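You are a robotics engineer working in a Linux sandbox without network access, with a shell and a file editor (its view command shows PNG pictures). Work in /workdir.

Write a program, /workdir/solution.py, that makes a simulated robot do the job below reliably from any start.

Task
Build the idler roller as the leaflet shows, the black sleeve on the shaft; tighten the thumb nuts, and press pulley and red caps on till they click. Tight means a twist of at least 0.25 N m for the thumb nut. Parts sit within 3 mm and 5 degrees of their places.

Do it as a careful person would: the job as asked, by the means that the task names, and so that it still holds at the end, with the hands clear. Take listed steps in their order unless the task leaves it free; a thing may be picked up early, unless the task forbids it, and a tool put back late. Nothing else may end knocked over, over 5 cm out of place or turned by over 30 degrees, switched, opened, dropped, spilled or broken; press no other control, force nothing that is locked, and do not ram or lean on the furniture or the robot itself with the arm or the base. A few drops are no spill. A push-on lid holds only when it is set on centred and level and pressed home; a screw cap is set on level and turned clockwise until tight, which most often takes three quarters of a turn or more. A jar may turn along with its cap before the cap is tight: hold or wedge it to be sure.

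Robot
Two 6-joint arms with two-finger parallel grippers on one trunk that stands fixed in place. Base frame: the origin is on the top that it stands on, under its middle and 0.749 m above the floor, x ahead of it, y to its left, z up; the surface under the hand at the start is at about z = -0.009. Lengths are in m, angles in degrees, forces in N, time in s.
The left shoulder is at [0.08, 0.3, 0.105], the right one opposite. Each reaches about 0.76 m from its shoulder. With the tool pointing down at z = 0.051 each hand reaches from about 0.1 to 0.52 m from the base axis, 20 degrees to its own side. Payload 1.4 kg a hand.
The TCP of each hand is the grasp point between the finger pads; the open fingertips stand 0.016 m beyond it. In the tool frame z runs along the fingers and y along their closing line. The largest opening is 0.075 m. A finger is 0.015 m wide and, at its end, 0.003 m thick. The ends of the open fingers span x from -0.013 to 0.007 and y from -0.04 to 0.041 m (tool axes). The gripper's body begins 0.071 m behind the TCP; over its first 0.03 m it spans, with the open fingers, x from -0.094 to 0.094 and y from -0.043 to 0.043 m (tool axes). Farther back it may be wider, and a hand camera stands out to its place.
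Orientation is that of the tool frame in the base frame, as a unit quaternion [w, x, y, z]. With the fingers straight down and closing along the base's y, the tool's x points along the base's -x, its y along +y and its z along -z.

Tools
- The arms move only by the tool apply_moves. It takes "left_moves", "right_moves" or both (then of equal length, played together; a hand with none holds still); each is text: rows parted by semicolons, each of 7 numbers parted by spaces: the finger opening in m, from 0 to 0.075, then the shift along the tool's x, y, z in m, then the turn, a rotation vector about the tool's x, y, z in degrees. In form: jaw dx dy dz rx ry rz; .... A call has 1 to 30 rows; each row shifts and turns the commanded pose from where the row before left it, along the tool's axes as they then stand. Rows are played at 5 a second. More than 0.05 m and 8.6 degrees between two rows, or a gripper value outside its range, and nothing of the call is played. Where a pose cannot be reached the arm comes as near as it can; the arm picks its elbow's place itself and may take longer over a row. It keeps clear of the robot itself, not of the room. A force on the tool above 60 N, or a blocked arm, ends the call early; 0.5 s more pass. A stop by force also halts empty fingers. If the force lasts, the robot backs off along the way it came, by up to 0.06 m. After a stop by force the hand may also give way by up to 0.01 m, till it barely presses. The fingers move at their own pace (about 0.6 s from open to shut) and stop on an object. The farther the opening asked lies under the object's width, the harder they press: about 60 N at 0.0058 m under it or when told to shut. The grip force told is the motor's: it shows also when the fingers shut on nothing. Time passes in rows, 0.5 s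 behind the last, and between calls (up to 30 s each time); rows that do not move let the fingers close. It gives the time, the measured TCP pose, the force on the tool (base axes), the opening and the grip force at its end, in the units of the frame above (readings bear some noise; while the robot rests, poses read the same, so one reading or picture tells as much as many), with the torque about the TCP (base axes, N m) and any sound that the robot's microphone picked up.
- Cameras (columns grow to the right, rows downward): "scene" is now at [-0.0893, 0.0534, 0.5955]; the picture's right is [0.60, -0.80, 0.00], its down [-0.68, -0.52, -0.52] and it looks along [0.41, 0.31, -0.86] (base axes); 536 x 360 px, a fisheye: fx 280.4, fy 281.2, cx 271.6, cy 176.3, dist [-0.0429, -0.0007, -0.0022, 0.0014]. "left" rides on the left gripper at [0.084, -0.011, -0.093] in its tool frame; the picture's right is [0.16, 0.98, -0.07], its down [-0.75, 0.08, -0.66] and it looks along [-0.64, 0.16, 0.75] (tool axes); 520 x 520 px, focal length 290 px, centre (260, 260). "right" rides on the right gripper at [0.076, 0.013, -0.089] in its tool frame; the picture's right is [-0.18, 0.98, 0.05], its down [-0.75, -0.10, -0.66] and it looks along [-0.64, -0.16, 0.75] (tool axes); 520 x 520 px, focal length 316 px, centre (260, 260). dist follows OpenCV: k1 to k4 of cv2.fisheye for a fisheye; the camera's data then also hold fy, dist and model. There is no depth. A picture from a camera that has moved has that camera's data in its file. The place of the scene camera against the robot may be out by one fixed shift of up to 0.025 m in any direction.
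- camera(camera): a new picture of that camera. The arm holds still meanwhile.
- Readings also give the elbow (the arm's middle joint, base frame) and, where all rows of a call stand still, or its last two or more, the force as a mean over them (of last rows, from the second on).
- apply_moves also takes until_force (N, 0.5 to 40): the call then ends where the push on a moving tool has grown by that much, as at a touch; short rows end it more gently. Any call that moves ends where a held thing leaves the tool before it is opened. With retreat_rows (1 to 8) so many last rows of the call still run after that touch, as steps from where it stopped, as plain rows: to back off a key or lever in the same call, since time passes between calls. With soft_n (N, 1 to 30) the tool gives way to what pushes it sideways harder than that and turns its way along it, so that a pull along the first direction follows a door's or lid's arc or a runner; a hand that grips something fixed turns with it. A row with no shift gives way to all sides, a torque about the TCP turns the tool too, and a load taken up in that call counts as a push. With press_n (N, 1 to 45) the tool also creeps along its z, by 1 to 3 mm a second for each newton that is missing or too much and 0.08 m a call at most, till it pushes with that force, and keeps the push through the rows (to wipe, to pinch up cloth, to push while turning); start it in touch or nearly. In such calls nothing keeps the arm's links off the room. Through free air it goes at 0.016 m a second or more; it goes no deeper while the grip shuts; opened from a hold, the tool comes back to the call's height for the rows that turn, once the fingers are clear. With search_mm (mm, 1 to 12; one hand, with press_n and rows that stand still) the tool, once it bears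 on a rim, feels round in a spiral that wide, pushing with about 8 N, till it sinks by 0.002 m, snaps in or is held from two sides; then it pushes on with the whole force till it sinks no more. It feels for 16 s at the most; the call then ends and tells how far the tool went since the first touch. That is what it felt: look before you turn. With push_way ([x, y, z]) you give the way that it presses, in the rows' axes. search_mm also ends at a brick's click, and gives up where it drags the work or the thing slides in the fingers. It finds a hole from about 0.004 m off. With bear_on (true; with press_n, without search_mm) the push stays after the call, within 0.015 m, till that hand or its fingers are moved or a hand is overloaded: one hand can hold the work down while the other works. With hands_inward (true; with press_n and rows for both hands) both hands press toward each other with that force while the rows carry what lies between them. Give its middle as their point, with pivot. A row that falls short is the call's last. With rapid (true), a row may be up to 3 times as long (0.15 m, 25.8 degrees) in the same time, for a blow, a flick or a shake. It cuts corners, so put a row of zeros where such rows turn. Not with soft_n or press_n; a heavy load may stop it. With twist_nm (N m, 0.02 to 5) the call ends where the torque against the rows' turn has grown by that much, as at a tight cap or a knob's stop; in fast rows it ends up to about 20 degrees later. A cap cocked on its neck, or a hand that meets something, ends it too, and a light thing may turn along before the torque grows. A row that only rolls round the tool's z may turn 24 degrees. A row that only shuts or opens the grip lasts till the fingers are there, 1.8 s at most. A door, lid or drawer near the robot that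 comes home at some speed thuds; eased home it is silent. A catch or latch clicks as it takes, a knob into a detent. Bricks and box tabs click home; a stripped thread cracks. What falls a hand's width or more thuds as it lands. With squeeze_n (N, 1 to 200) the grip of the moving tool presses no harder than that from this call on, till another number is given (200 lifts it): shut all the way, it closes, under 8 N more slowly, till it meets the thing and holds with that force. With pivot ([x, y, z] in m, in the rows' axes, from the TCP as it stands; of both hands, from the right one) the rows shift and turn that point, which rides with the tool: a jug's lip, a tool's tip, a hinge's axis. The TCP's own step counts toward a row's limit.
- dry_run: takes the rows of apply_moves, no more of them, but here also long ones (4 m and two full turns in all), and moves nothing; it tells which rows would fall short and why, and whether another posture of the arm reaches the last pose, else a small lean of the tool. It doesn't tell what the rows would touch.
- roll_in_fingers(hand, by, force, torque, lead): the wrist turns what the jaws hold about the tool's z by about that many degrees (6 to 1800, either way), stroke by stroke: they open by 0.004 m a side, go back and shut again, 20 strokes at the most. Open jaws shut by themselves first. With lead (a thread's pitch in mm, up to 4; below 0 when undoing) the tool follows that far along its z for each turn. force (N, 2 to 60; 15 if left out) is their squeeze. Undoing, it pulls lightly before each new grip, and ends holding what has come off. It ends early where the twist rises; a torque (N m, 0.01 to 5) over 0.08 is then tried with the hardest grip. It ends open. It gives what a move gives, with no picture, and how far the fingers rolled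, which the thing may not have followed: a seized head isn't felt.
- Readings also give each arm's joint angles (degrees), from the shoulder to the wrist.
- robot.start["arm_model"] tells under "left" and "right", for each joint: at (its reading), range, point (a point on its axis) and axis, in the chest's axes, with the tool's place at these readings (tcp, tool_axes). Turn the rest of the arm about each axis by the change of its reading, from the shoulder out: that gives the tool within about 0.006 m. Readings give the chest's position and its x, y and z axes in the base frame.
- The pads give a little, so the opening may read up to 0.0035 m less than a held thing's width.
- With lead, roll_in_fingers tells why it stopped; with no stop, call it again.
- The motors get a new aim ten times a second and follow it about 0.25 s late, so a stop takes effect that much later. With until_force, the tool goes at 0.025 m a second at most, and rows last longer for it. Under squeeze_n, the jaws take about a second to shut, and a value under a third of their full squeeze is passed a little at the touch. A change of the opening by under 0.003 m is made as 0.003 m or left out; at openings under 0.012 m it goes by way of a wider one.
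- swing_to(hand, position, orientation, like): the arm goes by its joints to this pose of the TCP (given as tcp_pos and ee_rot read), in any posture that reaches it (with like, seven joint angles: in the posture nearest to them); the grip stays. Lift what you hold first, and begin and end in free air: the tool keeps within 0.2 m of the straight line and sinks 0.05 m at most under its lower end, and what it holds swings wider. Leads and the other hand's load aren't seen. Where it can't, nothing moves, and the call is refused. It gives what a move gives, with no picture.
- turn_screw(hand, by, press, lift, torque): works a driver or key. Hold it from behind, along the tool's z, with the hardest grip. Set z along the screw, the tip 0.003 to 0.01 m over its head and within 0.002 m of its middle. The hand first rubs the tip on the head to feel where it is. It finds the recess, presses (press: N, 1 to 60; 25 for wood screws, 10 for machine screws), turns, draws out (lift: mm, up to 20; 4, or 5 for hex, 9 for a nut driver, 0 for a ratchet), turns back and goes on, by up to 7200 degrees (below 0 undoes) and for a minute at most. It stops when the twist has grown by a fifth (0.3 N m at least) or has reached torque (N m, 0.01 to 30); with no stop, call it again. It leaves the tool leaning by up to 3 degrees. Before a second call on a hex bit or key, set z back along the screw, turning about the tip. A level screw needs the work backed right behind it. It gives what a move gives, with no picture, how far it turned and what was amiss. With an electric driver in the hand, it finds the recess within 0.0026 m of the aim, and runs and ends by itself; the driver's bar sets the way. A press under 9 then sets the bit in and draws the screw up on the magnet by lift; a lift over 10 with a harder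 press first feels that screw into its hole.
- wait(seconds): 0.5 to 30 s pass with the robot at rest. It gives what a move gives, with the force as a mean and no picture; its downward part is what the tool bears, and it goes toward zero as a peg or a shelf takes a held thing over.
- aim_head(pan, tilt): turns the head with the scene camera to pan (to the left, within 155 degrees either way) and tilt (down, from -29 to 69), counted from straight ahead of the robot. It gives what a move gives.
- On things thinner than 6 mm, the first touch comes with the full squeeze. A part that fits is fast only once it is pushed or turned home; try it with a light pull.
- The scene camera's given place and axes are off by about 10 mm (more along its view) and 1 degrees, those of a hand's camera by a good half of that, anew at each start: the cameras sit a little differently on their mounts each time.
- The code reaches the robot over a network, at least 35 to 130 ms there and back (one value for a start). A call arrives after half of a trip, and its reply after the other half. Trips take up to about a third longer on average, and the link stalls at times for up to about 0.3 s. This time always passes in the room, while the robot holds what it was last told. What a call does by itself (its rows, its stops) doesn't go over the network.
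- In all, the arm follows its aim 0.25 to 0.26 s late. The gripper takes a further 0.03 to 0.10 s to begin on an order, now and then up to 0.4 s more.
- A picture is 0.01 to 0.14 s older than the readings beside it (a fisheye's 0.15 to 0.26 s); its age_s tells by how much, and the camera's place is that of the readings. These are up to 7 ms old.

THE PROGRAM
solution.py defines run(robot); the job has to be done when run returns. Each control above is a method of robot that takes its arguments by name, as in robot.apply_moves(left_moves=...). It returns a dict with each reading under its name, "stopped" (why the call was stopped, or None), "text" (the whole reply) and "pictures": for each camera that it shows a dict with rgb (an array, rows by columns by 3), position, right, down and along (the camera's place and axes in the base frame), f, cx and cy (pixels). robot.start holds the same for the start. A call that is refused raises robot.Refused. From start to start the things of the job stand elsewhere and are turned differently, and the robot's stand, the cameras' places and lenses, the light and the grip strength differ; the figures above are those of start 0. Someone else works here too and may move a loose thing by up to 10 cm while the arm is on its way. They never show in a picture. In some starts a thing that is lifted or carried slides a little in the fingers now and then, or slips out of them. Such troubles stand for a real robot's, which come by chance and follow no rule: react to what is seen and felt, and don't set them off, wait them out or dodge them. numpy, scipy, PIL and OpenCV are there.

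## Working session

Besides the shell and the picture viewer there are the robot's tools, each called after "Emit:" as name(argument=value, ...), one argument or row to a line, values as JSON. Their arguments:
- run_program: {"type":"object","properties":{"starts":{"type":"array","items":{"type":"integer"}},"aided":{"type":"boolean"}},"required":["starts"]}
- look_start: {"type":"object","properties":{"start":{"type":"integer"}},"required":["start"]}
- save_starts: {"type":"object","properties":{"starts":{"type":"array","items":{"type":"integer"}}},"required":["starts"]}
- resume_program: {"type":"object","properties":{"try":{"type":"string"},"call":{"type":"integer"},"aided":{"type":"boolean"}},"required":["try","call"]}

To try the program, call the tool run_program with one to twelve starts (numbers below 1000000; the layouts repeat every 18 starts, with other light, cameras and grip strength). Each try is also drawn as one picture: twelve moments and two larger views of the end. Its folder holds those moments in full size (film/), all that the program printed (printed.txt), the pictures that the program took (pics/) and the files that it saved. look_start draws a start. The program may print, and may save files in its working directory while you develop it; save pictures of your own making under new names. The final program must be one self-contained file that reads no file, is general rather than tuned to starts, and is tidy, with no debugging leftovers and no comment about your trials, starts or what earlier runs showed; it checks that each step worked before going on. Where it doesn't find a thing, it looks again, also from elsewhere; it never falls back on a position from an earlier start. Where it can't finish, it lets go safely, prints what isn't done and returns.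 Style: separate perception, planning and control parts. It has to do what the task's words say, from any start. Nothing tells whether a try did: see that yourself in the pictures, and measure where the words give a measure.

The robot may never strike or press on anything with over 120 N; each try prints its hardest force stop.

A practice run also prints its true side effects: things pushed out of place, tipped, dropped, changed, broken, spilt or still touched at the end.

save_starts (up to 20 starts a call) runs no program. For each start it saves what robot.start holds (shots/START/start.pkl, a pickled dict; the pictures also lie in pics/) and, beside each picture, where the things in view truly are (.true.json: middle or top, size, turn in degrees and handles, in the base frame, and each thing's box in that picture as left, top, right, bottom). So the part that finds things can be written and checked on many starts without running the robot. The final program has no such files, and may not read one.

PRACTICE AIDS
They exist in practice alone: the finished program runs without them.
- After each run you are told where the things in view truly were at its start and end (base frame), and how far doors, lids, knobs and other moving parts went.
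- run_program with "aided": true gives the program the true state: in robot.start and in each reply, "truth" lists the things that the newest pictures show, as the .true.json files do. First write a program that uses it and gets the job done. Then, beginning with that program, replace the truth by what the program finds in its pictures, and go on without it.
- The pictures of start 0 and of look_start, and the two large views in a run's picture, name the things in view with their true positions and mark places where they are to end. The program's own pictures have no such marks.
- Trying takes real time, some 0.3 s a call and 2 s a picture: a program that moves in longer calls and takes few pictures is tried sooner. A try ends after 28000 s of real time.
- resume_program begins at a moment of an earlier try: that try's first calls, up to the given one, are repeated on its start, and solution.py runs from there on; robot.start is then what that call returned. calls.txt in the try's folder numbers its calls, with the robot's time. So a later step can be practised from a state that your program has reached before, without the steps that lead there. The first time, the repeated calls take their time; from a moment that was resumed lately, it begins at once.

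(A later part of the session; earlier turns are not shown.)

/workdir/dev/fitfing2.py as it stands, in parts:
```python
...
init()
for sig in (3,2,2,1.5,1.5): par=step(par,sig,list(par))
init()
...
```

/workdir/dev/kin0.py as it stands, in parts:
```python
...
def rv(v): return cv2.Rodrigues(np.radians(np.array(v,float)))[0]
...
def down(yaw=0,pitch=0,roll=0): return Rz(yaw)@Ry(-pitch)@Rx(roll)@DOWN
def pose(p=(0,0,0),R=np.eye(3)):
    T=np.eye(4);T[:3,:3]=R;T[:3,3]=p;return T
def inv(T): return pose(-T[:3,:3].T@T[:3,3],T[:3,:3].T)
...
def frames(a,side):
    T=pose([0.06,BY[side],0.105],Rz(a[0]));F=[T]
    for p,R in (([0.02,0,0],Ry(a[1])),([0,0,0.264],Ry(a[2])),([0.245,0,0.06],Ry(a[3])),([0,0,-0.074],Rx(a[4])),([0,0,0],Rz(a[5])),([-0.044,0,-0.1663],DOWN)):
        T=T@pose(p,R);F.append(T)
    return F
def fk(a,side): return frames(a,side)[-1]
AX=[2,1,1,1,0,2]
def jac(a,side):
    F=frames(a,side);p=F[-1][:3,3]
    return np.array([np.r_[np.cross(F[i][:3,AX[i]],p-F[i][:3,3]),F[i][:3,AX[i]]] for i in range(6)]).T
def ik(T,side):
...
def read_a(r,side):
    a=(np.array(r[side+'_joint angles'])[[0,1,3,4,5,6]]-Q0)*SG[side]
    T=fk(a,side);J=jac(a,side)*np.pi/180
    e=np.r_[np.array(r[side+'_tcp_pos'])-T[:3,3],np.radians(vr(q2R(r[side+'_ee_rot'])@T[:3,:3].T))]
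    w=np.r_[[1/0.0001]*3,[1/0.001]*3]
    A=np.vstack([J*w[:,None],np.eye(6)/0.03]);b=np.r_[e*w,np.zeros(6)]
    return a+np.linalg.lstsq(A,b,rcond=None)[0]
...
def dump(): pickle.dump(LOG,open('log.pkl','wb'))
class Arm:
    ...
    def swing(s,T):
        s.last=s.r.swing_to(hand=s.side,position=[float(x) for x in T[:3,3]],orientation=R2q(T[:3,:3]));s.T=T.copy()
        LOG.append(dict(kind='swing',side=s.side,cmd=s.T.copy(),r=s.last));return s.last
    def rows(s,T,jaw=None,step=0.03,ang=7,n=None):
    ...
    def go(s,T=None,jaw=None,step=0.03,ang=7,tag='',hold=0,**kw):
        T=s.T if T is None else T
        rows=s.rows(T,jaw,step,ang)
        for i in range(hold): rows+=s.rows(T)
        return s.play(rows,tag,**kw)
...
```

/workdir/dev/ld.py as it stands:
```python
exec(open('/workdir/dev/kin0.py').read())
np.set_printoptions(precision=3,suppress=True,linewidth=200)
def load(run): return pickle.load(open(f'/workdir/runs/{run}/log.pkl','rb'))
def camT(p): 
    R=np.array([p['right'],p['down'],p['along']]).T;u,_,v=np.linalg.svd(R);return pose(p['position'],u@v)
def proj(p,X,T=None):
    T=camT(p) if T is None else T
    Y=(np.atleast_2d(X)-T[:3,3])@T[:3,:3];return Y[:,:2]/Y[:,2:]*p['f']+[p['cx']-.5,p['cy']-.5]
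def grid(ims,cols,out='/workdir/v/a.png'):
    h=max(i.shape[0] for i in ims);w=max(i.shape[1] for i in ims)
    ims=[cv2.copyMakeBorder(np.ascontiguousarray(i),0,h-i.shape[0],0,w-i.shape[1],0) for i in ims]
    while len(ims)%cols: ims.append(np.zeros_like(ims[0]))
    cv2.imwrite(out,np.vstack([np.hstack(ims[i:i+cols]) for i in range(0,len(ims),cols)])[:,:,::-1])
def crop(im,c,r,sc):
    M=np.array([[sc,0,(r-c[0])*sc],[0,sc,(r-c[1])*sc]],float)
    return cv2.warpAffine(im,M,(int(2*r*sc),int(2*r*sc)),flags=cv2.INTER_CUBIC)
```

View /workdir/v/a.png

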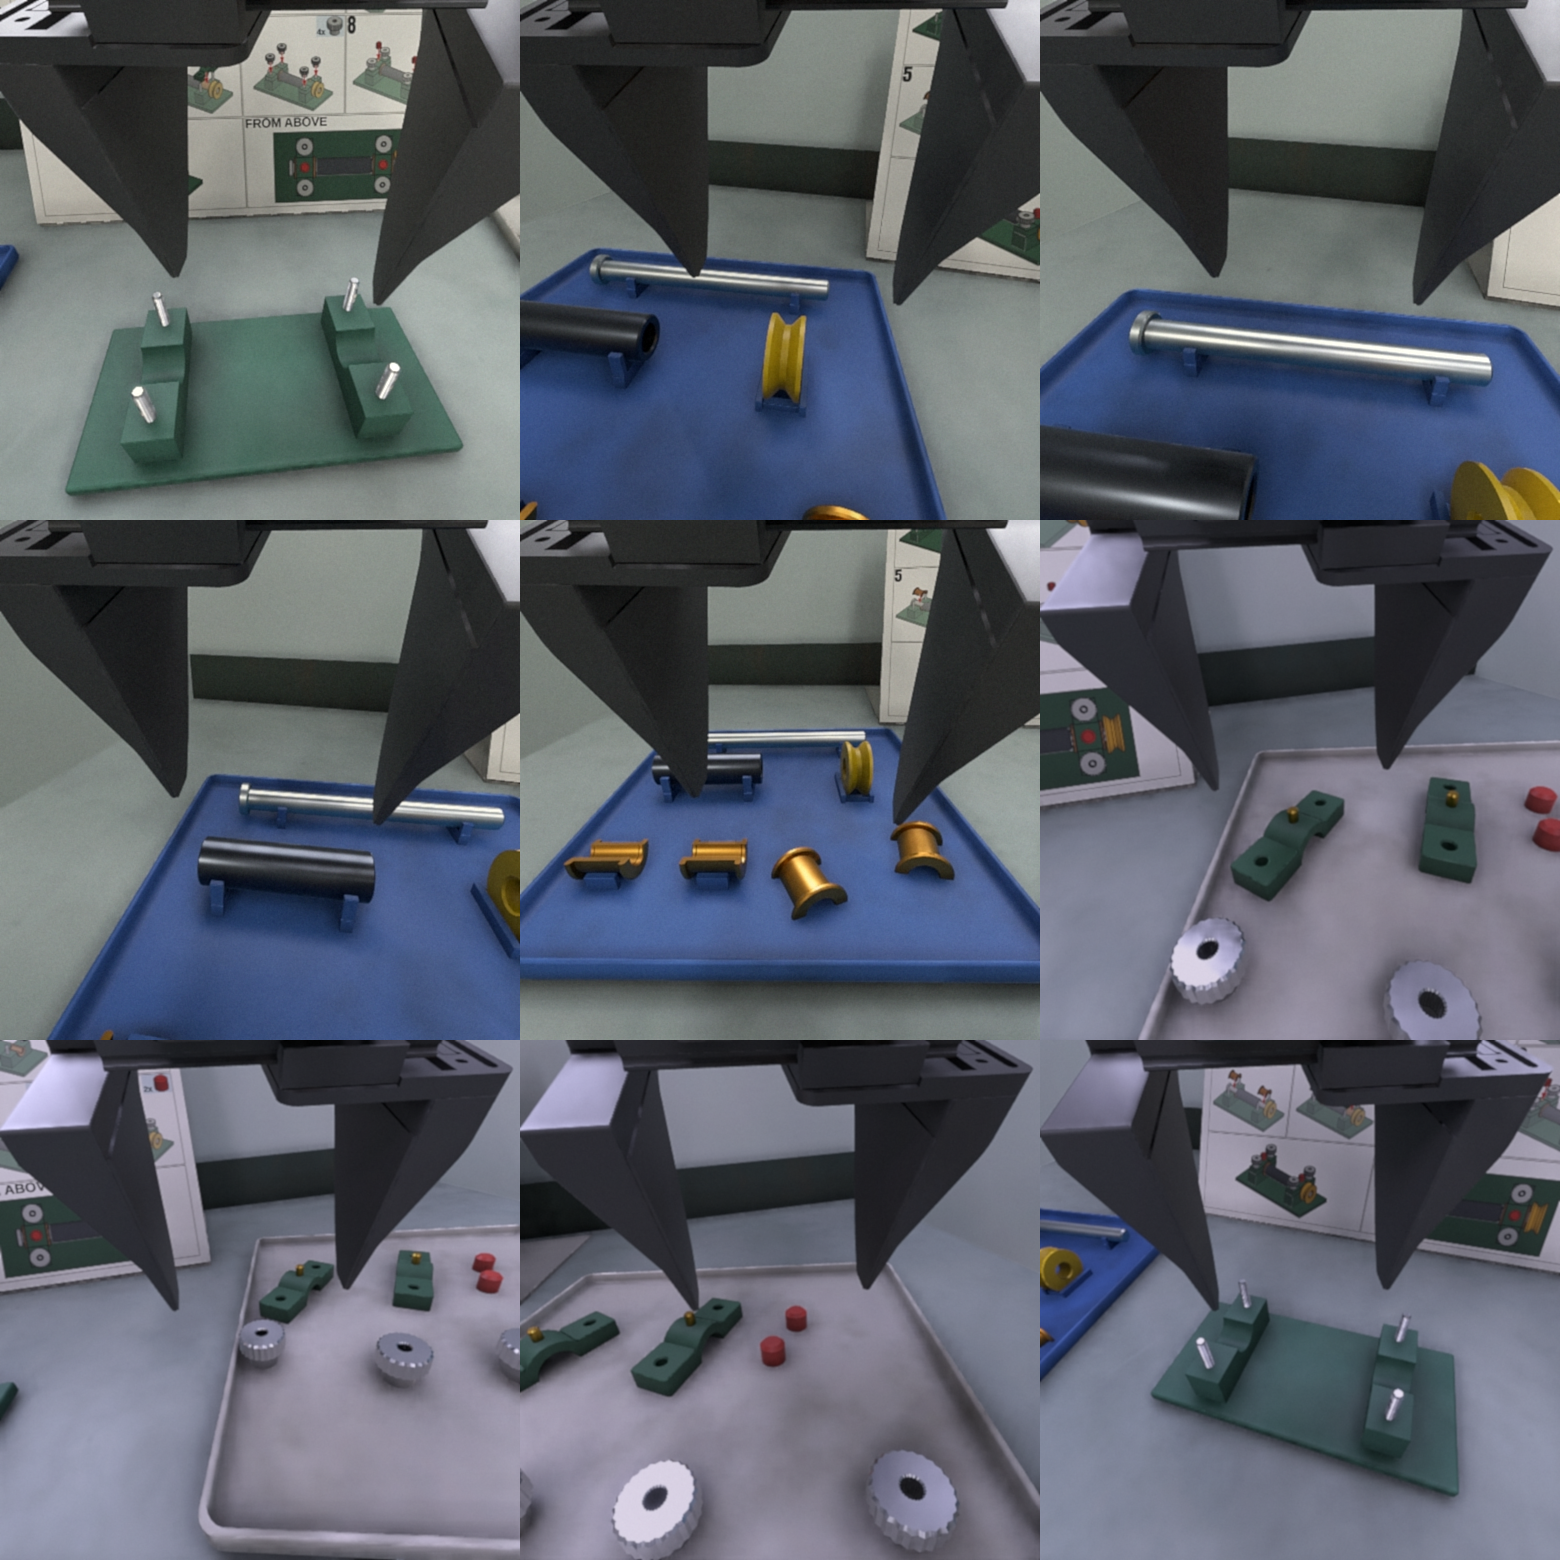

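```bash
cd /workdir; sed -e 's/step(par,sig,list(par))/step(par,sig,[k for k in par if k!="k"])/' dev/fitfing2.py > dev/fitfing3.py; time python3 dev/fitfing3.py; cat dev/kinerr.py
```

```text
{'Az0': 14.53, 'Az1': -12.55, 'Az2': -54.64, 'Azb': -62.7, 'Azf0': 14.25, 'Ayi0': -1.08, 'Ayi1': -0.25, 'Ayi2': 1.94, 'Ayi3': 3.61, 'Ayo0': 1.63, 'Ayo1': 6.63, 'Ayo2': 24.5, 'Ayo3': 23.87, 'Axn0': 7.49, 'Axn1': 9.86, 'Axn2': 12.37, 'Axn3': 7.48, 'Axo1': 7.46, 'Axo2': 7.25, 'Axo3': 8.27, 'Axf0': -5.13, 'Axf1': -26.02, 'Axf2': -50.54, 'Axf3': -111.23, 'Ayf1': -0.52, 'Ayf2': 5.9, 'Ayf3': 7.26, 'Bz0': 14.04, 'Bz1': -13.8, 'Bz2': -49.76, 'Bzb': -64.08, 'Bzf0': 14.27, 'Byi0': 0.79, 'Byi1': 2.07, 'Byi2': 3.96, 'Byi3': 5.28, 'Byo0': 3.3, 'Byo1': 7.32, 'Byo2': 23.81, 'Byo3': 24.86, 'Bxn0': 8.08, 'Bxn1': 9.07, 'Bxn2': 9.66, 'Bxn3': 8.19, 'Bxo1': 9.24, 'Bxo2': 7.9, 'Bxo3': 6.95, 'Bxf0': -3.77, 'Bxf1': -24.97, 'Bxf2': -48.47, 'Bxf3': -77.96, 'Byf1': 1.63, 'Byf2': 3.43, 'Byf3': 5.08, 'xp': 7.66, 'yp0': -34.49, 'yp1': 24.16, 'zp': -70.16, 'k': 0.0}
[-0.124  0.426 -0.919 -0.017 -0.059 -0.196  0.735  0.418] [ 0.789  0.893  0.154  0.01  -0.035  0.115  0.736  0.408]
[[-10.67   1.18   3.21  -0.13  -0.38   0.33   0.74   0.5 ]
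 [  3.58   2.27  -4.98   0.12   0.22   0.07   0.73   0.54]
 [ -0.34   0.81   6.45   0.26   0.19  -0.03   0.78   0.48]
 [  2.53  -0.01   5.31  -0.04   0.38  -0.07   0.83   0.54]
 [  4.61  -1.78 -10.47   0.89   0.36  -0.37   0.77   0.48]
 [-10.36  -3.14  -2.94   0.17  -0.38  -0.02   0.69   0.5 ]
 [  1.64  -1.81   0.48   0.16   0.26  -0.25   0.74   0.54]
 [  7.13   2.5    0.25   0.23  -0.02   0.48   0.78   0.51]]
[0.76 0.8  0.77 0.89 0.8  0.82 0.76 0.8  0.81 0.62 0.79 0.49 0.81 0.82 0.82 0.78 0.84 0.73 0.82 0.68 0.61 0.75 0.79 0.79 0.66 0.73 0.73 0.75 0.78 0.58 0.81 0.81 0.78 0.87 0.57 0.74 0.68 0.77 0.77
 0.78 0.72 0.76 0.33 0.47 0.62 0.51 0.54 0.83 0.78 0.66 0.74 0.81 0.75 0.7  0.82 0.77]
[ 0.639  0.255 -0.622  0.04  -0.051 -0.049  0.764  0.388] [5.242 2.505 5.195 0.349 0.362 0.295 0.058 0.103]
exec(open('/workdir/dev/ld.py').read())
from scipy.optimize import least_squares
np.set_printoptions(precision=2,suppress=True,linewidth=200,floatmode='fixed',sign=' ')
data=pickle.load(open('/workdir/dev/bedfits.pkl','rb'))
for run in ('007_start8','007_start3','007_start13'):
  for side in ('left','right'):
    D=[d for d in data if d['run']==run and d['side']==side and d['q']>0.7]
    Ms=[inv(fk(d['a'],side))@d['cam'] for d in D];M=pose(np.mean([m[:3,3] for m in Ms],0),Rot.from_matrix([m[:3,:3] for m in Ms]).mean().as_matrix())
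    def dq(x):
        Mc=pose(M[:3,3]+x[:3]*1e-3,rv(x[3:6])@M[:3,:3]);out=[]
        for d in D:
            Tb=d['Tb']@pose(x[6:9]*1e-3,rv(x[9:12]));T=d['T'].copy();T[:3,3]*=1+x[12]/100
            out.append(ik(Tb@inv(T)@inv(Mc),side)-ik(d['cam']@inv(M),side))
        return np.array(out)
    def res(x):
        q=dq(x);return np.r_[((q-q.mean(0))/0.25).ravel(),x[:3]/4,x[3:6]/.5,x[6:9]/.4,x[9:11]/.05,x[11]/.3,x[12]/.2]
    x=least_squares(res,np.zeros(13)).x;q=dq(x)
    print(run,side,'x',x,'\n   off',q.mean(0),'sd',q.std(0))
    if run=='007_start8' and side=='left':
        for d,e in zip(D,q): print(np.round(d['a']).astype(int),d['cmd']-d['a'],e-q.mean(0))
real	1m35.429s
user	1m55.099s
sys	0m1.038s
```

```bash
cd /workdir; cat > /tmp/a.py <<'E'
exec(open('/workdir/dev/ld.py').read())
for st in (8,3):
  L=load(f'006_start{st}')
  for e in L:
    if e['kind']=='pic' and e['tag']=='fingers': print(e['side'],e['r'][e['side']+'_gripper_width'],e['r'][e['side']+'_finger_force'],e['pic'].get('age_s'))
print(L[0]['r']['arm_model'])
E
python3 /tmp/a.py
```

```text
left 0.0499 0.0 0.041
left 0.025 0.1 0.027
left 0.0099 0.1 0.037
left 0.0 45.1 0.036
left 0.0749 0.1 0.03
right 0.0499 0.0 0.047
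right 0.025 0.0 0.043
right 0.0099 0.1 0.038
right 0.0 45.0 0.024
right 0.0749 0.0 0.019
left 0.05 0.1 0.041
left 0.0252 0.0 0.047
left 0.0099 0.2 0.046
left 0.0 42.4 0.043
left 0.0751 0.3 0.041
right 0.05 0.1 0.03
right 0.0252 0.0 0.028
right 0.0099 0.0 0.037
right 0.0 42.0 0.035
right 0.0751 0.0 0.042
{'left': {'at': [0.65, 25.11, 0.0, 76.8, 78.77, 89.12, 0.9], 'range': [[-148.0, 173.0], [-88.0, 118.0], [0.0, 0.0], [2.0, 175.0], [-88.0, 88.0], [2.0, 178.0], [-118.0, 118.0]], 'point': [[0.06, 0.3, -0.0409], [0.08, 0.2997, 0.0], [0.08, 0.2997, 0.0], [0.192, 0.2985, 0.2391], [0.4441, 0.2956, 0.2472], [0.4827, 0.2952, 0.1728], [0.4428, 0.2951, 0.1379]], 'axis': [[0.0, 0.0, -1.0], [0.0114, 0.9999, 0.0], [0.0, 0.0, 0.0], [0.0114, 0.9999, 0.0], [0.0114, 0.9999, 0.0], [0.9999, -0.0114, -0.0118], [0.012, 0.0152, 0.9998]], 'slides': [False, False, False, False, False, False, False], 'tcp': [0.3972, 0.2929, 0.0075], 'tool_axes': [[-0.9999, -0.0043, 0.0121], [-0.0045, 0.9999, -0.0151], [-0.012, -0.0152, -0.9998]]}, 'right': {'at': [0.56, 25.95, 0.0, 73.77, 81.59, 89.37, 0.82], 'range': [[-148.0, 173.0], [-88.0, 118.0], [0.0, 0.0], [2.0, 175.0], [-88.0, 88.0], [2.0, 178.0], [-118.0, 118.0]], 'point': [[0.06, -0.3, -0.0409], [0.08, -0.2998, 0.0], [0.08, -0.2998, 0.0], [0.1955, -0.2986, 0.2374], [0.4471, -0.2962, 0.2552], [0.4849, -0.2958, 0.1803], [0.4446, -0.2958, 0.1459]], 'axis': [[0.0, 0.0, 1.0], [-0.0098, 1.0, 0.0], [0.0, 0.0, 0.0], [-0.0098, 1.0, 0.0], [-0.0098, 1.0, 0.0], [-0.9997, -0.0098, 0.0229], [-0.023, 0.0108, -0.9997]], 'slides': [False, False, False, False, False, False, False], 'tcp': [0.3976, -0.2942, 0.016], 'tool_axes': [[-0.9997, 0.0045, 0.0231], [0.0048, 0.9999, 0.0107], [-0.023, 0.0108, -0.9997]]}}
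```

```bash
cd /workdir; cat > dev/kinerr2.py <<'E'
exec(open('/workdir/dev/ld.py').read())
from scipy.optimize import least_squares
np.set_printoptions(precision=2,suppress=True,linewidth=200,floatmode='fixed',sign=' ')
data=pickle.load(open('/workdir/dev/bedfits.pkl','rb'))
_,fm=pickle.load(open('/workdir/dev/fing.pkl','rb'))
def grav(a,side):
    F=frames(a,side)
    ms=[(1,[0,0,.13],1.2),(2,[.12,0,.055],.9),(3,[0.04,0,-.05],.45),(4,[0,0,-.01],.4),(5,[0,0,-.08],.8)]
    t=np.zeros(6)
    for k,p,m in ms:
        P=F[k][:3,:3]@p+F[k][:3,3]
        for j in range(k+1): t[j]+=np.cross(P-F[j][:3,3],[0,0,-9.81*m])@F[j][:3,AX[j]]
    return t
import sys
k=0
for run in ('007_start8','007_start3','007_start13'):
  for side in ('left','right'):
    D=[d for d in data if d['run']==run and d['side']==side and d['q']>0.7]
    mir=1 if side=='left' else -1
    M=pose([0,-.00093*mir,.0007])@inv(fm[k][1]);k+=1
    A=np.array([d['a'] for d in D]);G=np.array([grav(a,side) for a in A]);S=np.array([np.clip((d['cmd']-d['a'])/np.array([.55,.95,.85,.8,.7,1.0])*2,-1,1) for d in D])
    def dq(x):
        Mc=pose(M[:3,3]+x[:3]*1e-3,rv(x[3:6])@M[:3,:3]);out=[]
        Mc=pose([.044,0,-.1663])@pose(R=rv([x[13],x[14],0]))@pose([-.044,0,.1663])@Mc if 0 else Mc
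        for d in D:
            Tb=d['Tb']@pose(x[6:9]*1e-3,rv(x[9:12]));T=d['T'].copy();T[:3,3]*=1+x[12]/100
            out.append(ik(Tb@inv(T)@inv(Mc),side)-d['a'])
        return np.array(out)
    def lin(q):
        R=[];C=[]
        for j in range(6):
            X=np.c_[np.ones(len(q)),G[:,j],S[:,j],(A[:,j]-A[:,j].mean())/100]
            lam=np.diag([0,.1/.3,.1/.3,.1/1.])
            c=np.linalg.lstsq(np.vstack([X,lam]),np.r_[q[:,j],0,0,0,0],rcond=None)[0];C.append(c);R.append(np.r_[q[:,j]-X@c,lam@c])
        return np.array(R),np.array(C)
    def res(x):
        return np.r_[(lin(dq(x))[0]/0.12).ravel(),x[:3]/1.5,x[3:6]/.4,x[6:9]/.4,x[9:11]/.05,x[11]/.3,x[12]/.2,x[13:15]]
    x=least_squares(res,np.zeros(15)).x;R,C=lin(dq(x))
    print(run,side,'x',x[:13],'\n   sd',R.std(1),'\n',C.T)
print(G.mean(0),G.std(0))
E
python3 dev/kinerr2.py
```

```text
007_start8 left x [-0.46 -0.28 -6.39  0.22 -0.10  0.05  1.35  2.17  0.50 -0.27  0.00 -1.43 -0.57] 
   sd [ 0.13  0.18  0.14  0.19  0.16  0.20] 
 [[-1.66 -0.13  4.14 -4.29  1.90  2.13]
 [ 0.00 -0.12 -0.26  0.41 -0.15 -0.00]
 [-0.19 -0.04 -0.01 -0.04 -0.11 -0.02]
 [ 2.06  0.24 -3.45 -2.51  1.47 -0.62]]
007_start8 right x [ 0.64 -0.28 -1.11 -0.21 -0.05  0.06 -0.85  0.38  0.74 -0.11 -0.08 -0.56  0.17] 
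   sd [ 0.10  0.24  0.40  0.27  0.10  0.12] 
 [[ 0.24 -1.56  1.80  0.96 -0.94 -3.42]
 [ 0.00  0.20 -0.33 -0.27  0.03  0.00]
 [-0.13 -0.08  0.07 -0.07 -0.11 -0.05]
 [ 0.57 -1.53 -0.12 -1.30 -0.01 -0.03]]
007_start3 left x [-0.34 -0.57 -2.94 -0.02  0.12  0.09  0.32  0.13  0.25 -0.12  0.00  0.31 -0.07] 
   sd [ 0.16  0.18  0.17  0.13  0.17  0.17] 
 [[ 0.13 -0.05  2.04 -0.62  0.63  4.39]
 [ 0.00 -0.04 -0.21  0.39 -0.09  0.00]
 [-0.24 -0.05 -0.00 -0.04 -0.16 -0.03]
 [ 1.50  0.50 -0.47 -0.65  0.77 -0.47]]
007_start3 right x [ 0.13 -0.01 -4.27 -0.23 -0.14  0.00 -1.13  0.89  0.40 -0.11 -0.05  0.32  0.24] 
   sd [ 0.12  0.21  0.36  0.26  0.12  0.14] 
 [[-0.07  0.15  0.90 -0.76  0.80  1.75]
 [ 0.00  0.01  0.05  0.06  0.12  0.00]
 [-0.10 -0.13  0.08  0.06 -0.02 -0.06]
 [-0.49 -0.82 -1.72 -1.54 -1.04 -0.12]]
007_start13 left x [-0.97  0.24 -1.81  0.20 -0.21 -0.02  0.19  0.10 -0.23 -0.05 -0.06  0.32 -0.34] 
   sd [ 0.10  0.07  0.10  0.10  0.11  0.10] 
 [[-0.41  0.29  2.55 -0.98  0.58 -2.95]
 [-0.00 -0.04 -0.30  0.69 -0.02 -0.00]
 [-0.18 -0.03  0.00  0.00 -0.15 -0.07]
 [-0.41  0.20  0.40  0.80 -0.02  0.03]]
007_start13 right x [-0.95 -0.37 -1.52 -0.29 -0.23  0.04  1.15 -0.71 -0.32 -0.03  0.10 -0.59 -0.35] 
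   sd [ 0.15  0.24  0.36  0.25  0.14  0.12] 
 [[-0.47  0.45  2.04  0.71 -0.60 -1.69]
 [ 0.00  0.02 -0.18  0.27  0.09  0.00]
 [-0.18 -0.05 -0.03 -0.07 -0.11 -0.05]
 [ 0.41 -1.04 -0.94 -1.05 -0.27  0.10]]
[ 0.00  9.71  5.67  0.51  0.01  0.00] [ 0.00  1.01  0.18  0.15  0.12  0.00]
```

```bash
cd /workdir; cp solution.py dev/collect007.py; cat dev/kin0.py > solution.py; cat >> solution.py <<'E'
def run(robot):
    rng=np.random.default_rng(1)
    arms={s:Arm(robot,s) for s in ('left','right')}
    W=np.array([.55,.95,.85,.8,.7,1.0]);D=[]
    for p,R in (([0.30,0.3,0.12],down(0,0)),([0.42,0.22,0.13],down(20,10)),([0.2,0.17,0.12],down(-40,-10)),([0.36,0.45,0.12],down(30,35))):
        for s,A in arms.items():
            m=np.diag([1,1 if s=='left' else -1,1])
            A.swing(pose(m@p,m@R@m))
        for k in range(45):
            kw={};rec={};n=int(rng.choice([1,1,2,4]));hold=int(rng.choice([0,1,2]))
            for s,A in arms.items():
                a=A.a();c0=ik(A.T,s)
                if k==0: A.home=c0
                st=np.exp(rng.uniform(np.log(.1),np.log(2.5),6))*np.sign(rng.normal(size=6)-(a-A.home))
                c=a+st+W*np.sign(st);rows=[]
                for i in range(n): rows+=A.rows(fk(c0+(c-c0)*(i+1)/n,s),n=1)
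                for i in range(hold): rows+=A.rows(A.T,n=1)
                kw[s+'_moves']=';'.join(rows);rec[s]=dict(a0=a,c0=c0,c=c,n=n,hold=hold,side=s)
            r=robot.apply_moves(rapid=True,**kw)
            r2=robot.wait(seconds=0.6) if k%2 else r
            for s,A in arms.items():
                A.last=r2;D.append(dict(rec[s],a1=read_a(r,s),a2=read_a(r2,s),F=r2[s+'_force'],M=r2[s+'_moment'],t=r['clock'],w=k%2))
    pickle.dump(D,open('steps.pkl','wb'))
E
```

```text
(no output)
```

Emit:
run_program(
  starts=[8,3],
  aided=true,
)

```text
start 8: the program ran to its end; ended at 343 s after 276 calls; force stops 0; side effects: none; picture: runs/008_start8/film.png
truly, at the start (base frame, m): bearing bed middle [0.3, 0.084, 0.025], turned -90.0 degrees; bearing shell middle [0.231, 0.367, 0.007], turned -153.0 degrees; bearing shell middle [0.259, 0.305, 0.007], turned -6.0 degrees; idler shaft middle [0.393, 0.401, 0.015], turned 5.0 degrees; roller sleeve middle [0.322, 0.443, 0.019], turned -175.0 degrees; bearing cap middle [0.39, -0.19, 0.012], turned 44.0 degrees; bearing cap middle [0.377, -0.274, 0.012], turned -126.0 degrees; belt pulley middle [0.329, 0.336, 0.019], turned 5.0 degrees; nipple cap middle [0.352, -0.316, 0.006], turned -104.0 degrees; thumb nut middle [0.328, -0.148, 0.01], turned 164.0 degrees; thumb nut middle [0.296, -0.209, 0.01], turned 166.0 degrees; nipple cap middle [0.378, -0.336, 0.006], turned 92.0 degrees; thumb nut middle [0.281, -0.265, 0.01], turned -167.0 degrees; thumb nut middle [0.264, -0.339, 0.01], turned -18.0 degrees; idler cap tray middle [0.338, -0.268, 0.003], turned -106.0 degrees; idler shaft tray middle [0.311, 0.393, 0.008], turned -85.0 degrees
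truly, at the end (base frame, m): bearing bed middle [0.3, 0.084, 0.025], turned -90.0 degrees; bearing shell middle [0.233, 0.471, 0.007], turned 95.0 degrees; bearing shell middle [0.238, 0.415, 0.007], turned 95.0 degrees; bearing shell middle [0.231, 0.367, 0.007], turned -153.0 degrees; bearing shell middle [0.259, 0.305, 0.007], turned -6.0 degrees; idler shaft middle [0.393, 0.401, 0.015], turned 5.0 degrees; roller sleeve middle [0.322, 0.443, 0.019], turned -175.0 degrees; bearing cap middle [0.39, -0.19, 0.012], turned 44.0 degrees; bearing cap middle [0.377, -0.274, 0.012], turned -126.0 degrees; belt pulley middle [0.329, 0.336, 0.019], turned 5.0 degrees; thumb nut middle [0.328, -0.148, 0.01], turned 164.0 degrees; thumb nut middle [0.296, -0.209, 0.01], turned 166.0 degrees; thumb nut middle [0.281, -0.265, 0.01], turned -167.0 degrees; thumb nut middle [0.264, -0.339, 0.01], turned -18.0 degrees; idler shaft tray middle [0.311, 0.393, 0.008], turned -85.0 degrees; idler cap tray middle [0.338, -0.268, 0.003], turned -106.0 degrees

start 3: the program ran to its end; ended at 328 s after 276 calls; force stops 0; side effects: none; picture: runs/008_start3/film.png
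truly, at the start (base frame, m): bearing bed middle [0.276, 0.097, 0.026], turned -83.0 degrees; bearing shell middle [0.227, 0.342, 0.009], turned -143.0 degrees; bearing shell middle [0.236, 0.299, 0.009], turned 33.0 degrees; idler shaft middle [0.374, 0.372, 0.016], turned -3.0 degrees; roller sleeve middle [0.312, 0.421, 0.021], turned 177.0 degrees; bearing cap middle [0.357, -0.149, 0.014], turned -35.0 degrees; bearing cap middle [0.365, -0.218, 0.014], turned 114.0 degrees; belt pulley middle [0.304, 0.319, 0.021], turned -3.0 degrees; nipple cap middle [0.351, -0.29, 0.009], turned -134.0 degrees; thumb nut middle [0.241, -0.15, 0.012], turned -171.0 degrees; thumb nut middle [0.261, -0.209, 0.012], turned -86.0 degrees; nipple cap middle [0.429, -0.268, 0.009], turned 6.0 degrees; thumb nut middle [0.269, -0.272, 0.012], turned -3.0 degrees; thumb nut middle [0.254, -0.35, 0.012], turned -164.0 degrees; idler cap tray middle [0.324, -0.246, 0.006], turned -81.0 degrees; idler shaft tray middle [0.295, 0.375, 0.01], turned -93.0 degrees
truly, at the end (base frame, m): bearing bed middle [0.276, 0.097, 0.026], turned -83.0 degrees; bearing shell middle [0.232, 0.46, 0.009], turned 87.0 degrees; bearing shell middle [0.229, 0.406, 0.009], turned 87.0 degrees; bearing shell middle [0.227, 0.342, 0.009], turned -143.0 degrees; bearing shell middle [0.236, 0.299, 0.009], turned 33.0 degrees; idler shaft middle [0.374, 0.372, 0.016], turned -3.0 degrees; roller sleeve middle [0.312, 0.421, 0.021], turned 177.0 degrees; bearing cap middle [0.357, -0.149, 0.014], turned -35.0 degrees; bearing cap middle [0.365, -0.218, 0.014], turned 114.0 degrees; belt pulley middle [0.304, 0.319, 0.021], turned -3.0 degrees; thumb nut middle [0.241, -0.15, 0.012], turned -171.0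 degrees; thumb nut middle [0.261, -0.209, 0.012], turned -86.0 degrees; thumb nut middle [0.269, -0.272, 0.012], turned -3.0 degrees; thumb nut middle [0.254, -0.35, 0.012], turned -164.0 degrees; idler shaft tray middle [0.295, 0.375, 0.01], turned -93.0 degrees; idler cap tray middle [0.324, -0.246, 0.006], turned -81.0 degrees
```

```bash
cd /workdir; cat >> dev/ld.py <<'E'
def plot(series,w=500,h=300,title='',xl=None,yl=None,line=False):
    im=np.full((h,w,3),255,np.uint8);X=np.concatenate([np.asarray(s[0],float) for s in series]);Y=np.concatenate([np.asarray(s[1],float) for s in series])
    xl=xl or (X.min()-1e-9,X.max()+1e-9);yl=yl or (Y.min()-1e-9,Y.max()+1e-9)
    px=lambda x,y:(int(40+(x-xl[0])/(xl[1]-xl[0])*(w-50)),int(np.clip(h-20-(y-yl[0])/(yl[1]-yl[0])*(h-40),0,h-1)))
    for t in np.linspace(0,1,7):
        x=xl[0]+t*(xl[1]-xl[0]);y=yl[0]+t*(yl[1]-yl[0])
        cv2.line(im,px(x,yl[0]),px(x,yl[1]),(220,)*3);cv2.line(im,px(xl[0],y),px(xl[1],y),(220,)*3)
        cv2.putText(im,'%.3g'%x,(px(x,0)[0]-12,h-5),0,.35,0);cv2.putText(im,'%.3g'%y,(0,px(0,y)[1]+3),0,.35,0)
    for s,c in zip(series,[(255,0,0),(0,0,255),(0,160,0),(200,0,200),(0,0,0),(255,150,0),(0,200,200)]*5):
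        P=[px(x,y) for x,y in zip(*s)]
        for p in P: cv2.circle(im,p,2,c,-1)
        if line: cv2.polylines(im,[np.array(P)],False,c)
    cv2.putText(im,title,(50,14),0,.5,0);return im
E
cat > /tmp/a.py <<'E'
exec(open('/workdir/dev/ld.py').read())
D=[d for s in (8,3) for d in [dict(x,st=s) for x in pickle.load(open(f'/workdir/runs/008_start{s}/steps.pkl','rb'))]]
ims=[]
for j in range(6):
    S=[]
    for st in (8,3):
        for side in ('left','right'):
            E=[d for d in D if d['st']==st and d['side']==side]
            S.append(([d['a2'][j]-d['a0'][j] for d in E],[d['c'][j]-d['a2'][j] for d in E]))
    ims.append(plot(S,title=f'J{j+1} cmd-read vs moved',xl=(-3,3),yl=(-1.5,1.5),h=400))
grid(ims,3)
for h in (0,1,2): print(h,np.std([d['a2']-d['a1'] for d in D if d['w'] and d['hold']==h],0))
E
python3 /tmp/a.py
```

```text
0 [0.052 0.11  0.067 0.196 0.158 0.216]
1 [0.033 0.052 0.034 0.072 0.056 0.105]
2 [0.012 0.017 0.022 0.033 0.022 0.043]
```

View /workdir/v/a.png

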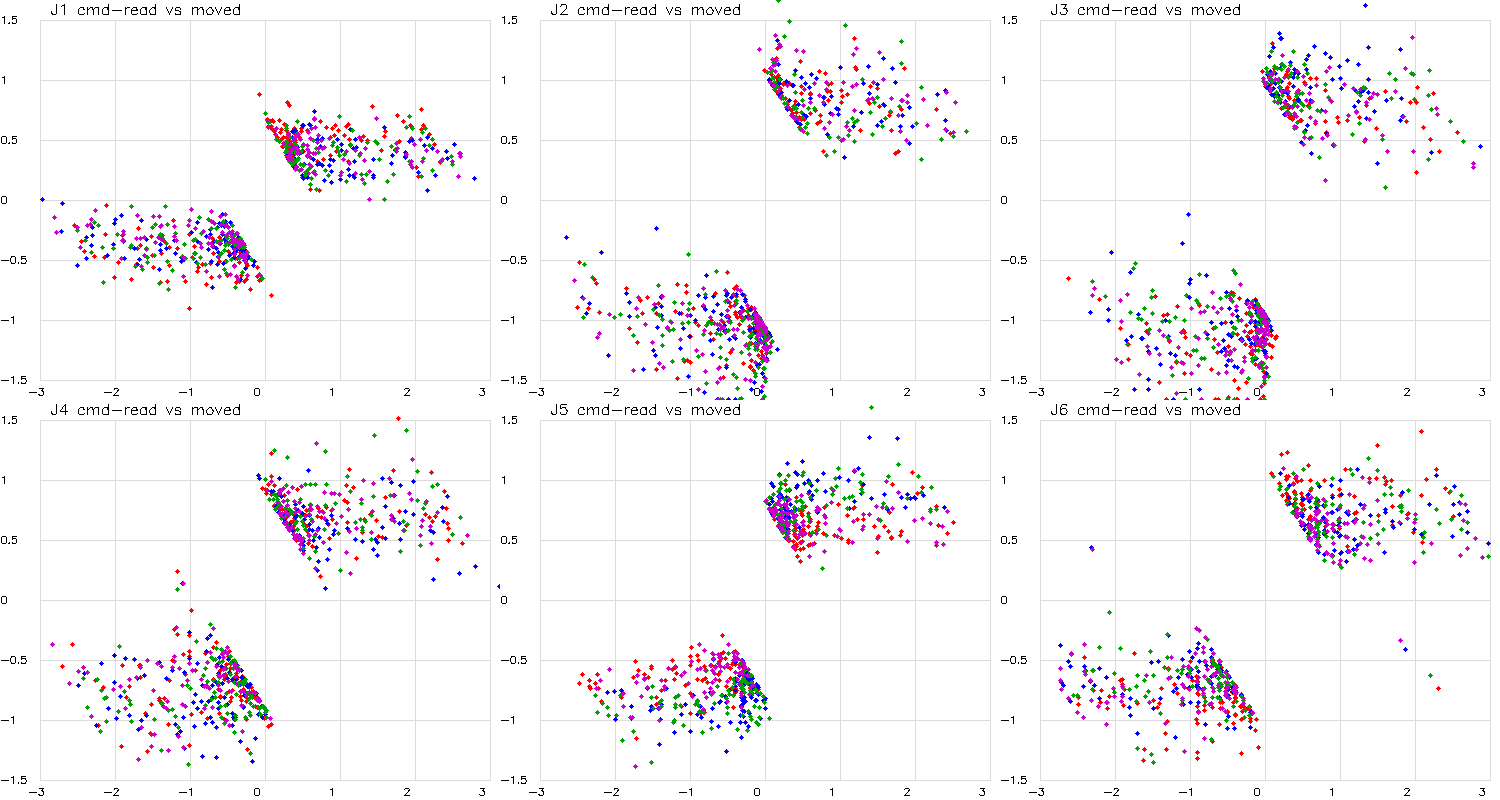

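```bash
cd /workdir; cat > /tmp/a.py <<'E'
exec(open('/workdir/dev/ld.py').read())
D=[d for s in (8,3) for d in [dict(x,st=s) for x in pickle.load(open(f'/workdir/runs/008_start{s}/steps.pkl','rb'))]]
ims=[]
for j in (0,1,4):
    E=[d for d in D if d['st']==8 and d['side']=='left']
    ims.append(plot([([d['a2'][j] for d in E[:45] if (d['c'][j]-d['a0'][j])*s>0],[d['c'][j]-d['a2'][j] for d in E[:45] if (d['c'][j]-d['a0'][j])*s>0]) for s in (1,-1)],title=f'J{j+1} vs angle',h=300))
    ims.append(plot([([k for k,d in enumerate(E) if (d['c'][j]-d['a0'][j])*s>0],[d['c'][j]-d['a2'][j] for d in E if (d['c'][j]-d['a0'][j])*s>0]) for s in (1,-1)],title=f'J{j+1} vs k',h=300))
    tau=np.array([jac(d['a2'],'left').T@np.r_[d['F'],d['M']] for d in E])
    ims.append(plot([(tau[:,j],[d['c'][j]-d['a2'][j] for d in E])],title=f'J{j+1} vs tau',h=300))
grid(ims,3)
E
python3 /tmp/a.py
```

```text
(no output)
```

View /workdir/v/a.png

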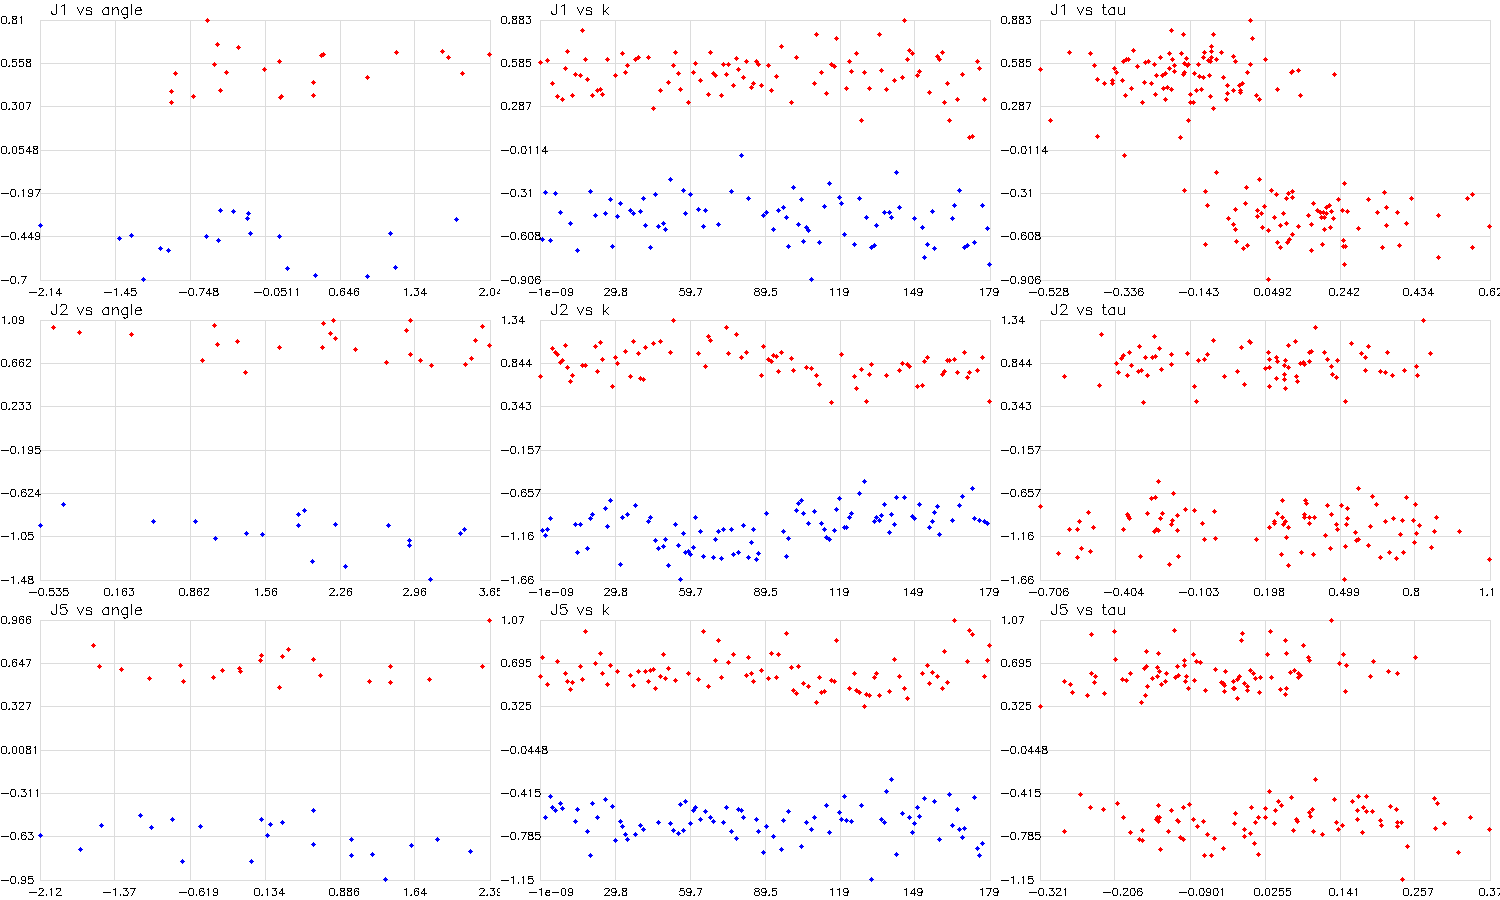

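```bash
cd /workdir; cat > /tmp/a.py <<'E'
exec(open('/workdir/dev/ld.py').read())
D=[d for s in (8,3) for d in [dict(x,st=s,g=(s,x['side'],k//90)) for k,x in enumerate(pickle.load(open(f'/workdir/runs/008_start{s}/steps.pkl','rb')))]]
ims=[]
for j in range(6):
    for d in D: d['s']=np.sign(d['c'][j]-d['a0'][j]);d['y']=(d['c'][j]-d['a2'][j])*d['s']
    mu={}
    for d in D: mu.setdefault((d['g'],d['s']),[]).append(d['y'])
    y=np.array([d['y']-np.mean(mu[d['g'],d['s']]) for d in D])
    X=np.array([np.r_[1,(d['c']-d['c0'])*d['s'],np.sign(d['c']-d['a0'])*d['s'],1/d['n'],d['hold']+3*d['w'],np.sign(d['c0'][j]-d['a0'][j])*d['s']] for d in D])
    c=np.linalg.lstsq(X,y,rcond=None)[0];r=y-X@c
    print(j,y.std().round(3),r.std().round(3),c.round(2))
    # periodicity
    best=[]
    for per in np.exp(np.linspace(np.log(.3),np.log(10),400)):
        p=0;p2=0
        for g in {d['g'] for d in D}:
            i=[k for k,d in enumerate(D) if d['g']==g];e=np.exp(2j*np.pi*np.array([D[k]['a2'][j] for k in i])/per)
            p+=abs((r[i]*e).sum())**2;p2+=abs((r[i]*e*np.array([D[k]['s'] for k in i])).sum())**2
        best.append((per,p/(r*r).sum(),p2/(r*r).sum()))
    b=np.array(best);ims.append(plot([(np.log10(b[:,0]),b[:,1]),(np.log10(b[:,0]),b[:,2])],line=True))
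grid(ims,3)
E
python3 /tmp/a.py
```

```text
0 0.134 0.13 [ 0.02 -0.01  0.01 -0.   -0.    0.    0.01  0.02 -0.01  0.01  0.01 -0.02 -0.03 -0.03 -0.    0.01]
1 0.189 0.185 [ 0.02 -0.01 -0.01  0.01  0.01 -0.   -0.01  0.01  0.02 -0.03 -0.   -0.01  0.01 -0.01 -0.01  0.  ]
2 0.223 0.215 [-0.01  0.01 -0.    0.03  0.02  0.01  0.01 -0.03 -0.02 -0.01 -0.06 -0.01 -0.02  0.   -0.01  0.03]
3 0.2 0.186 [-0.03  0.01  0.   -0.    0.07 -0.    0.   -0.    0.    0.01 -0.03  0.01 -0.01  0.04 -0.03  0.04]
4 0.153 0.13 [-0.06 -0.01 -0.01  0.    0.    0.1  -0.    0.    0.01 -0.    0.   -0.06  0.01  0.04 -0.02  0.08]
5 0.207 0.186 [-0.03  0.01  0.   -0.    0.    0.    0.08 -0.03 -0.01  0.01  0.   -0.01 -0.03  0.02 -0.04  0.02]
```

View /workdir/v/a.png

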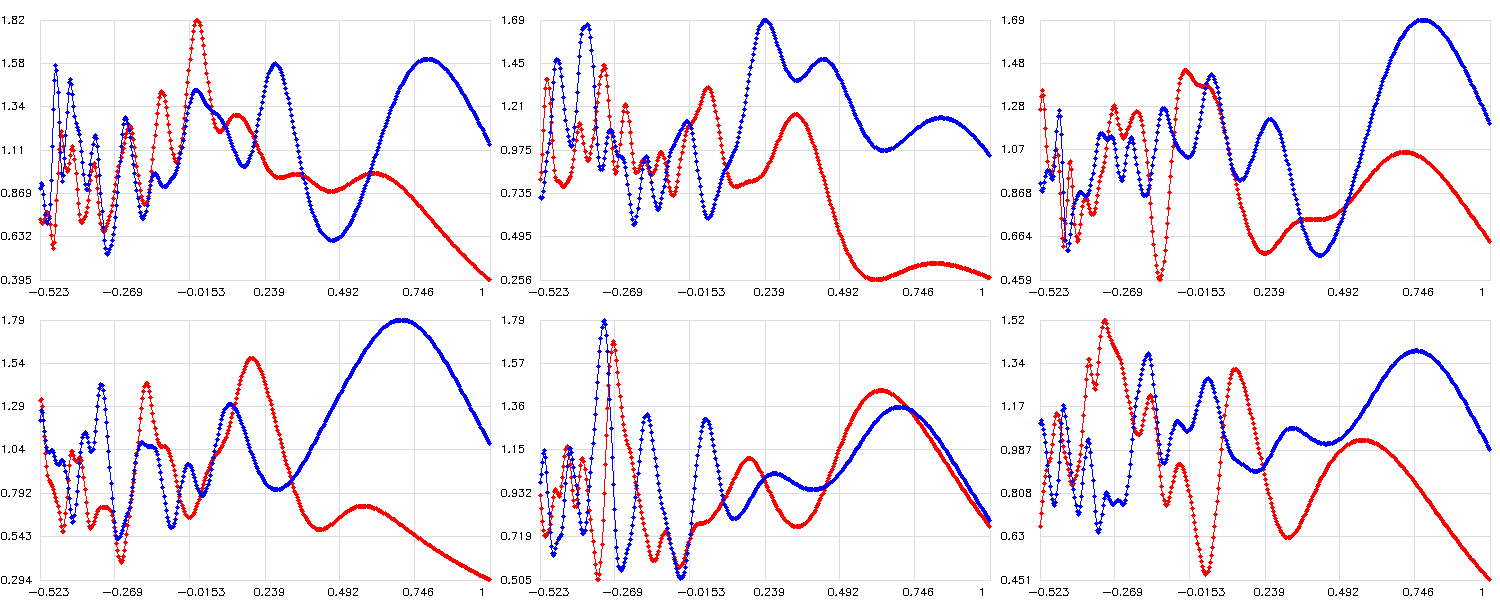

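```bash
cd /workdir; cat dev/kin0.py > solution.py; cat >> solution.py <<'E'
def run(robot):
    bed=[t for t in robot.start['truth'] if t['name']=='bearing bed'][0]
    js={-90:(0,3),-83:(4,1)}.get(int(bed['yaw']),(5,2))
    A=Arm(robot,'left')
    tr=[t for t in robot.start['truth'] if t['name']=='idler shaft tray'][0]['centre']
    A.swing(pose([tr[0]+.03,tr[1],0.1],down(0,0)))
    a0=ik(A.T,'left');D=[]
    seq=np.r_[np.arange(0,1.8,.3),np.arange(1.8,-1.8,-.15),np.arange(-1.8,1.81,.15),1.8,1.8,1.8,0,0,1.8]
    for v in seq:
        c=a0.copy();c[list(js)]+=v
        A.go(fk(c,'left'),hold=2);p=robot.camera(camera='left')['pictures']['left']
        D.append(dict(c=c,a=A.a(),g=cv2.cvtColor(p['rgb'],cv2.COLOR_RGB2GRAY),p={k:v for k,v in p.items() if k!='rgb'},F=A.last['left_force'],M=A.last['left_moment']))
    pickle.dump((js,D),open('steps.pkl','wb'))
E
```

```text
(no output)
```

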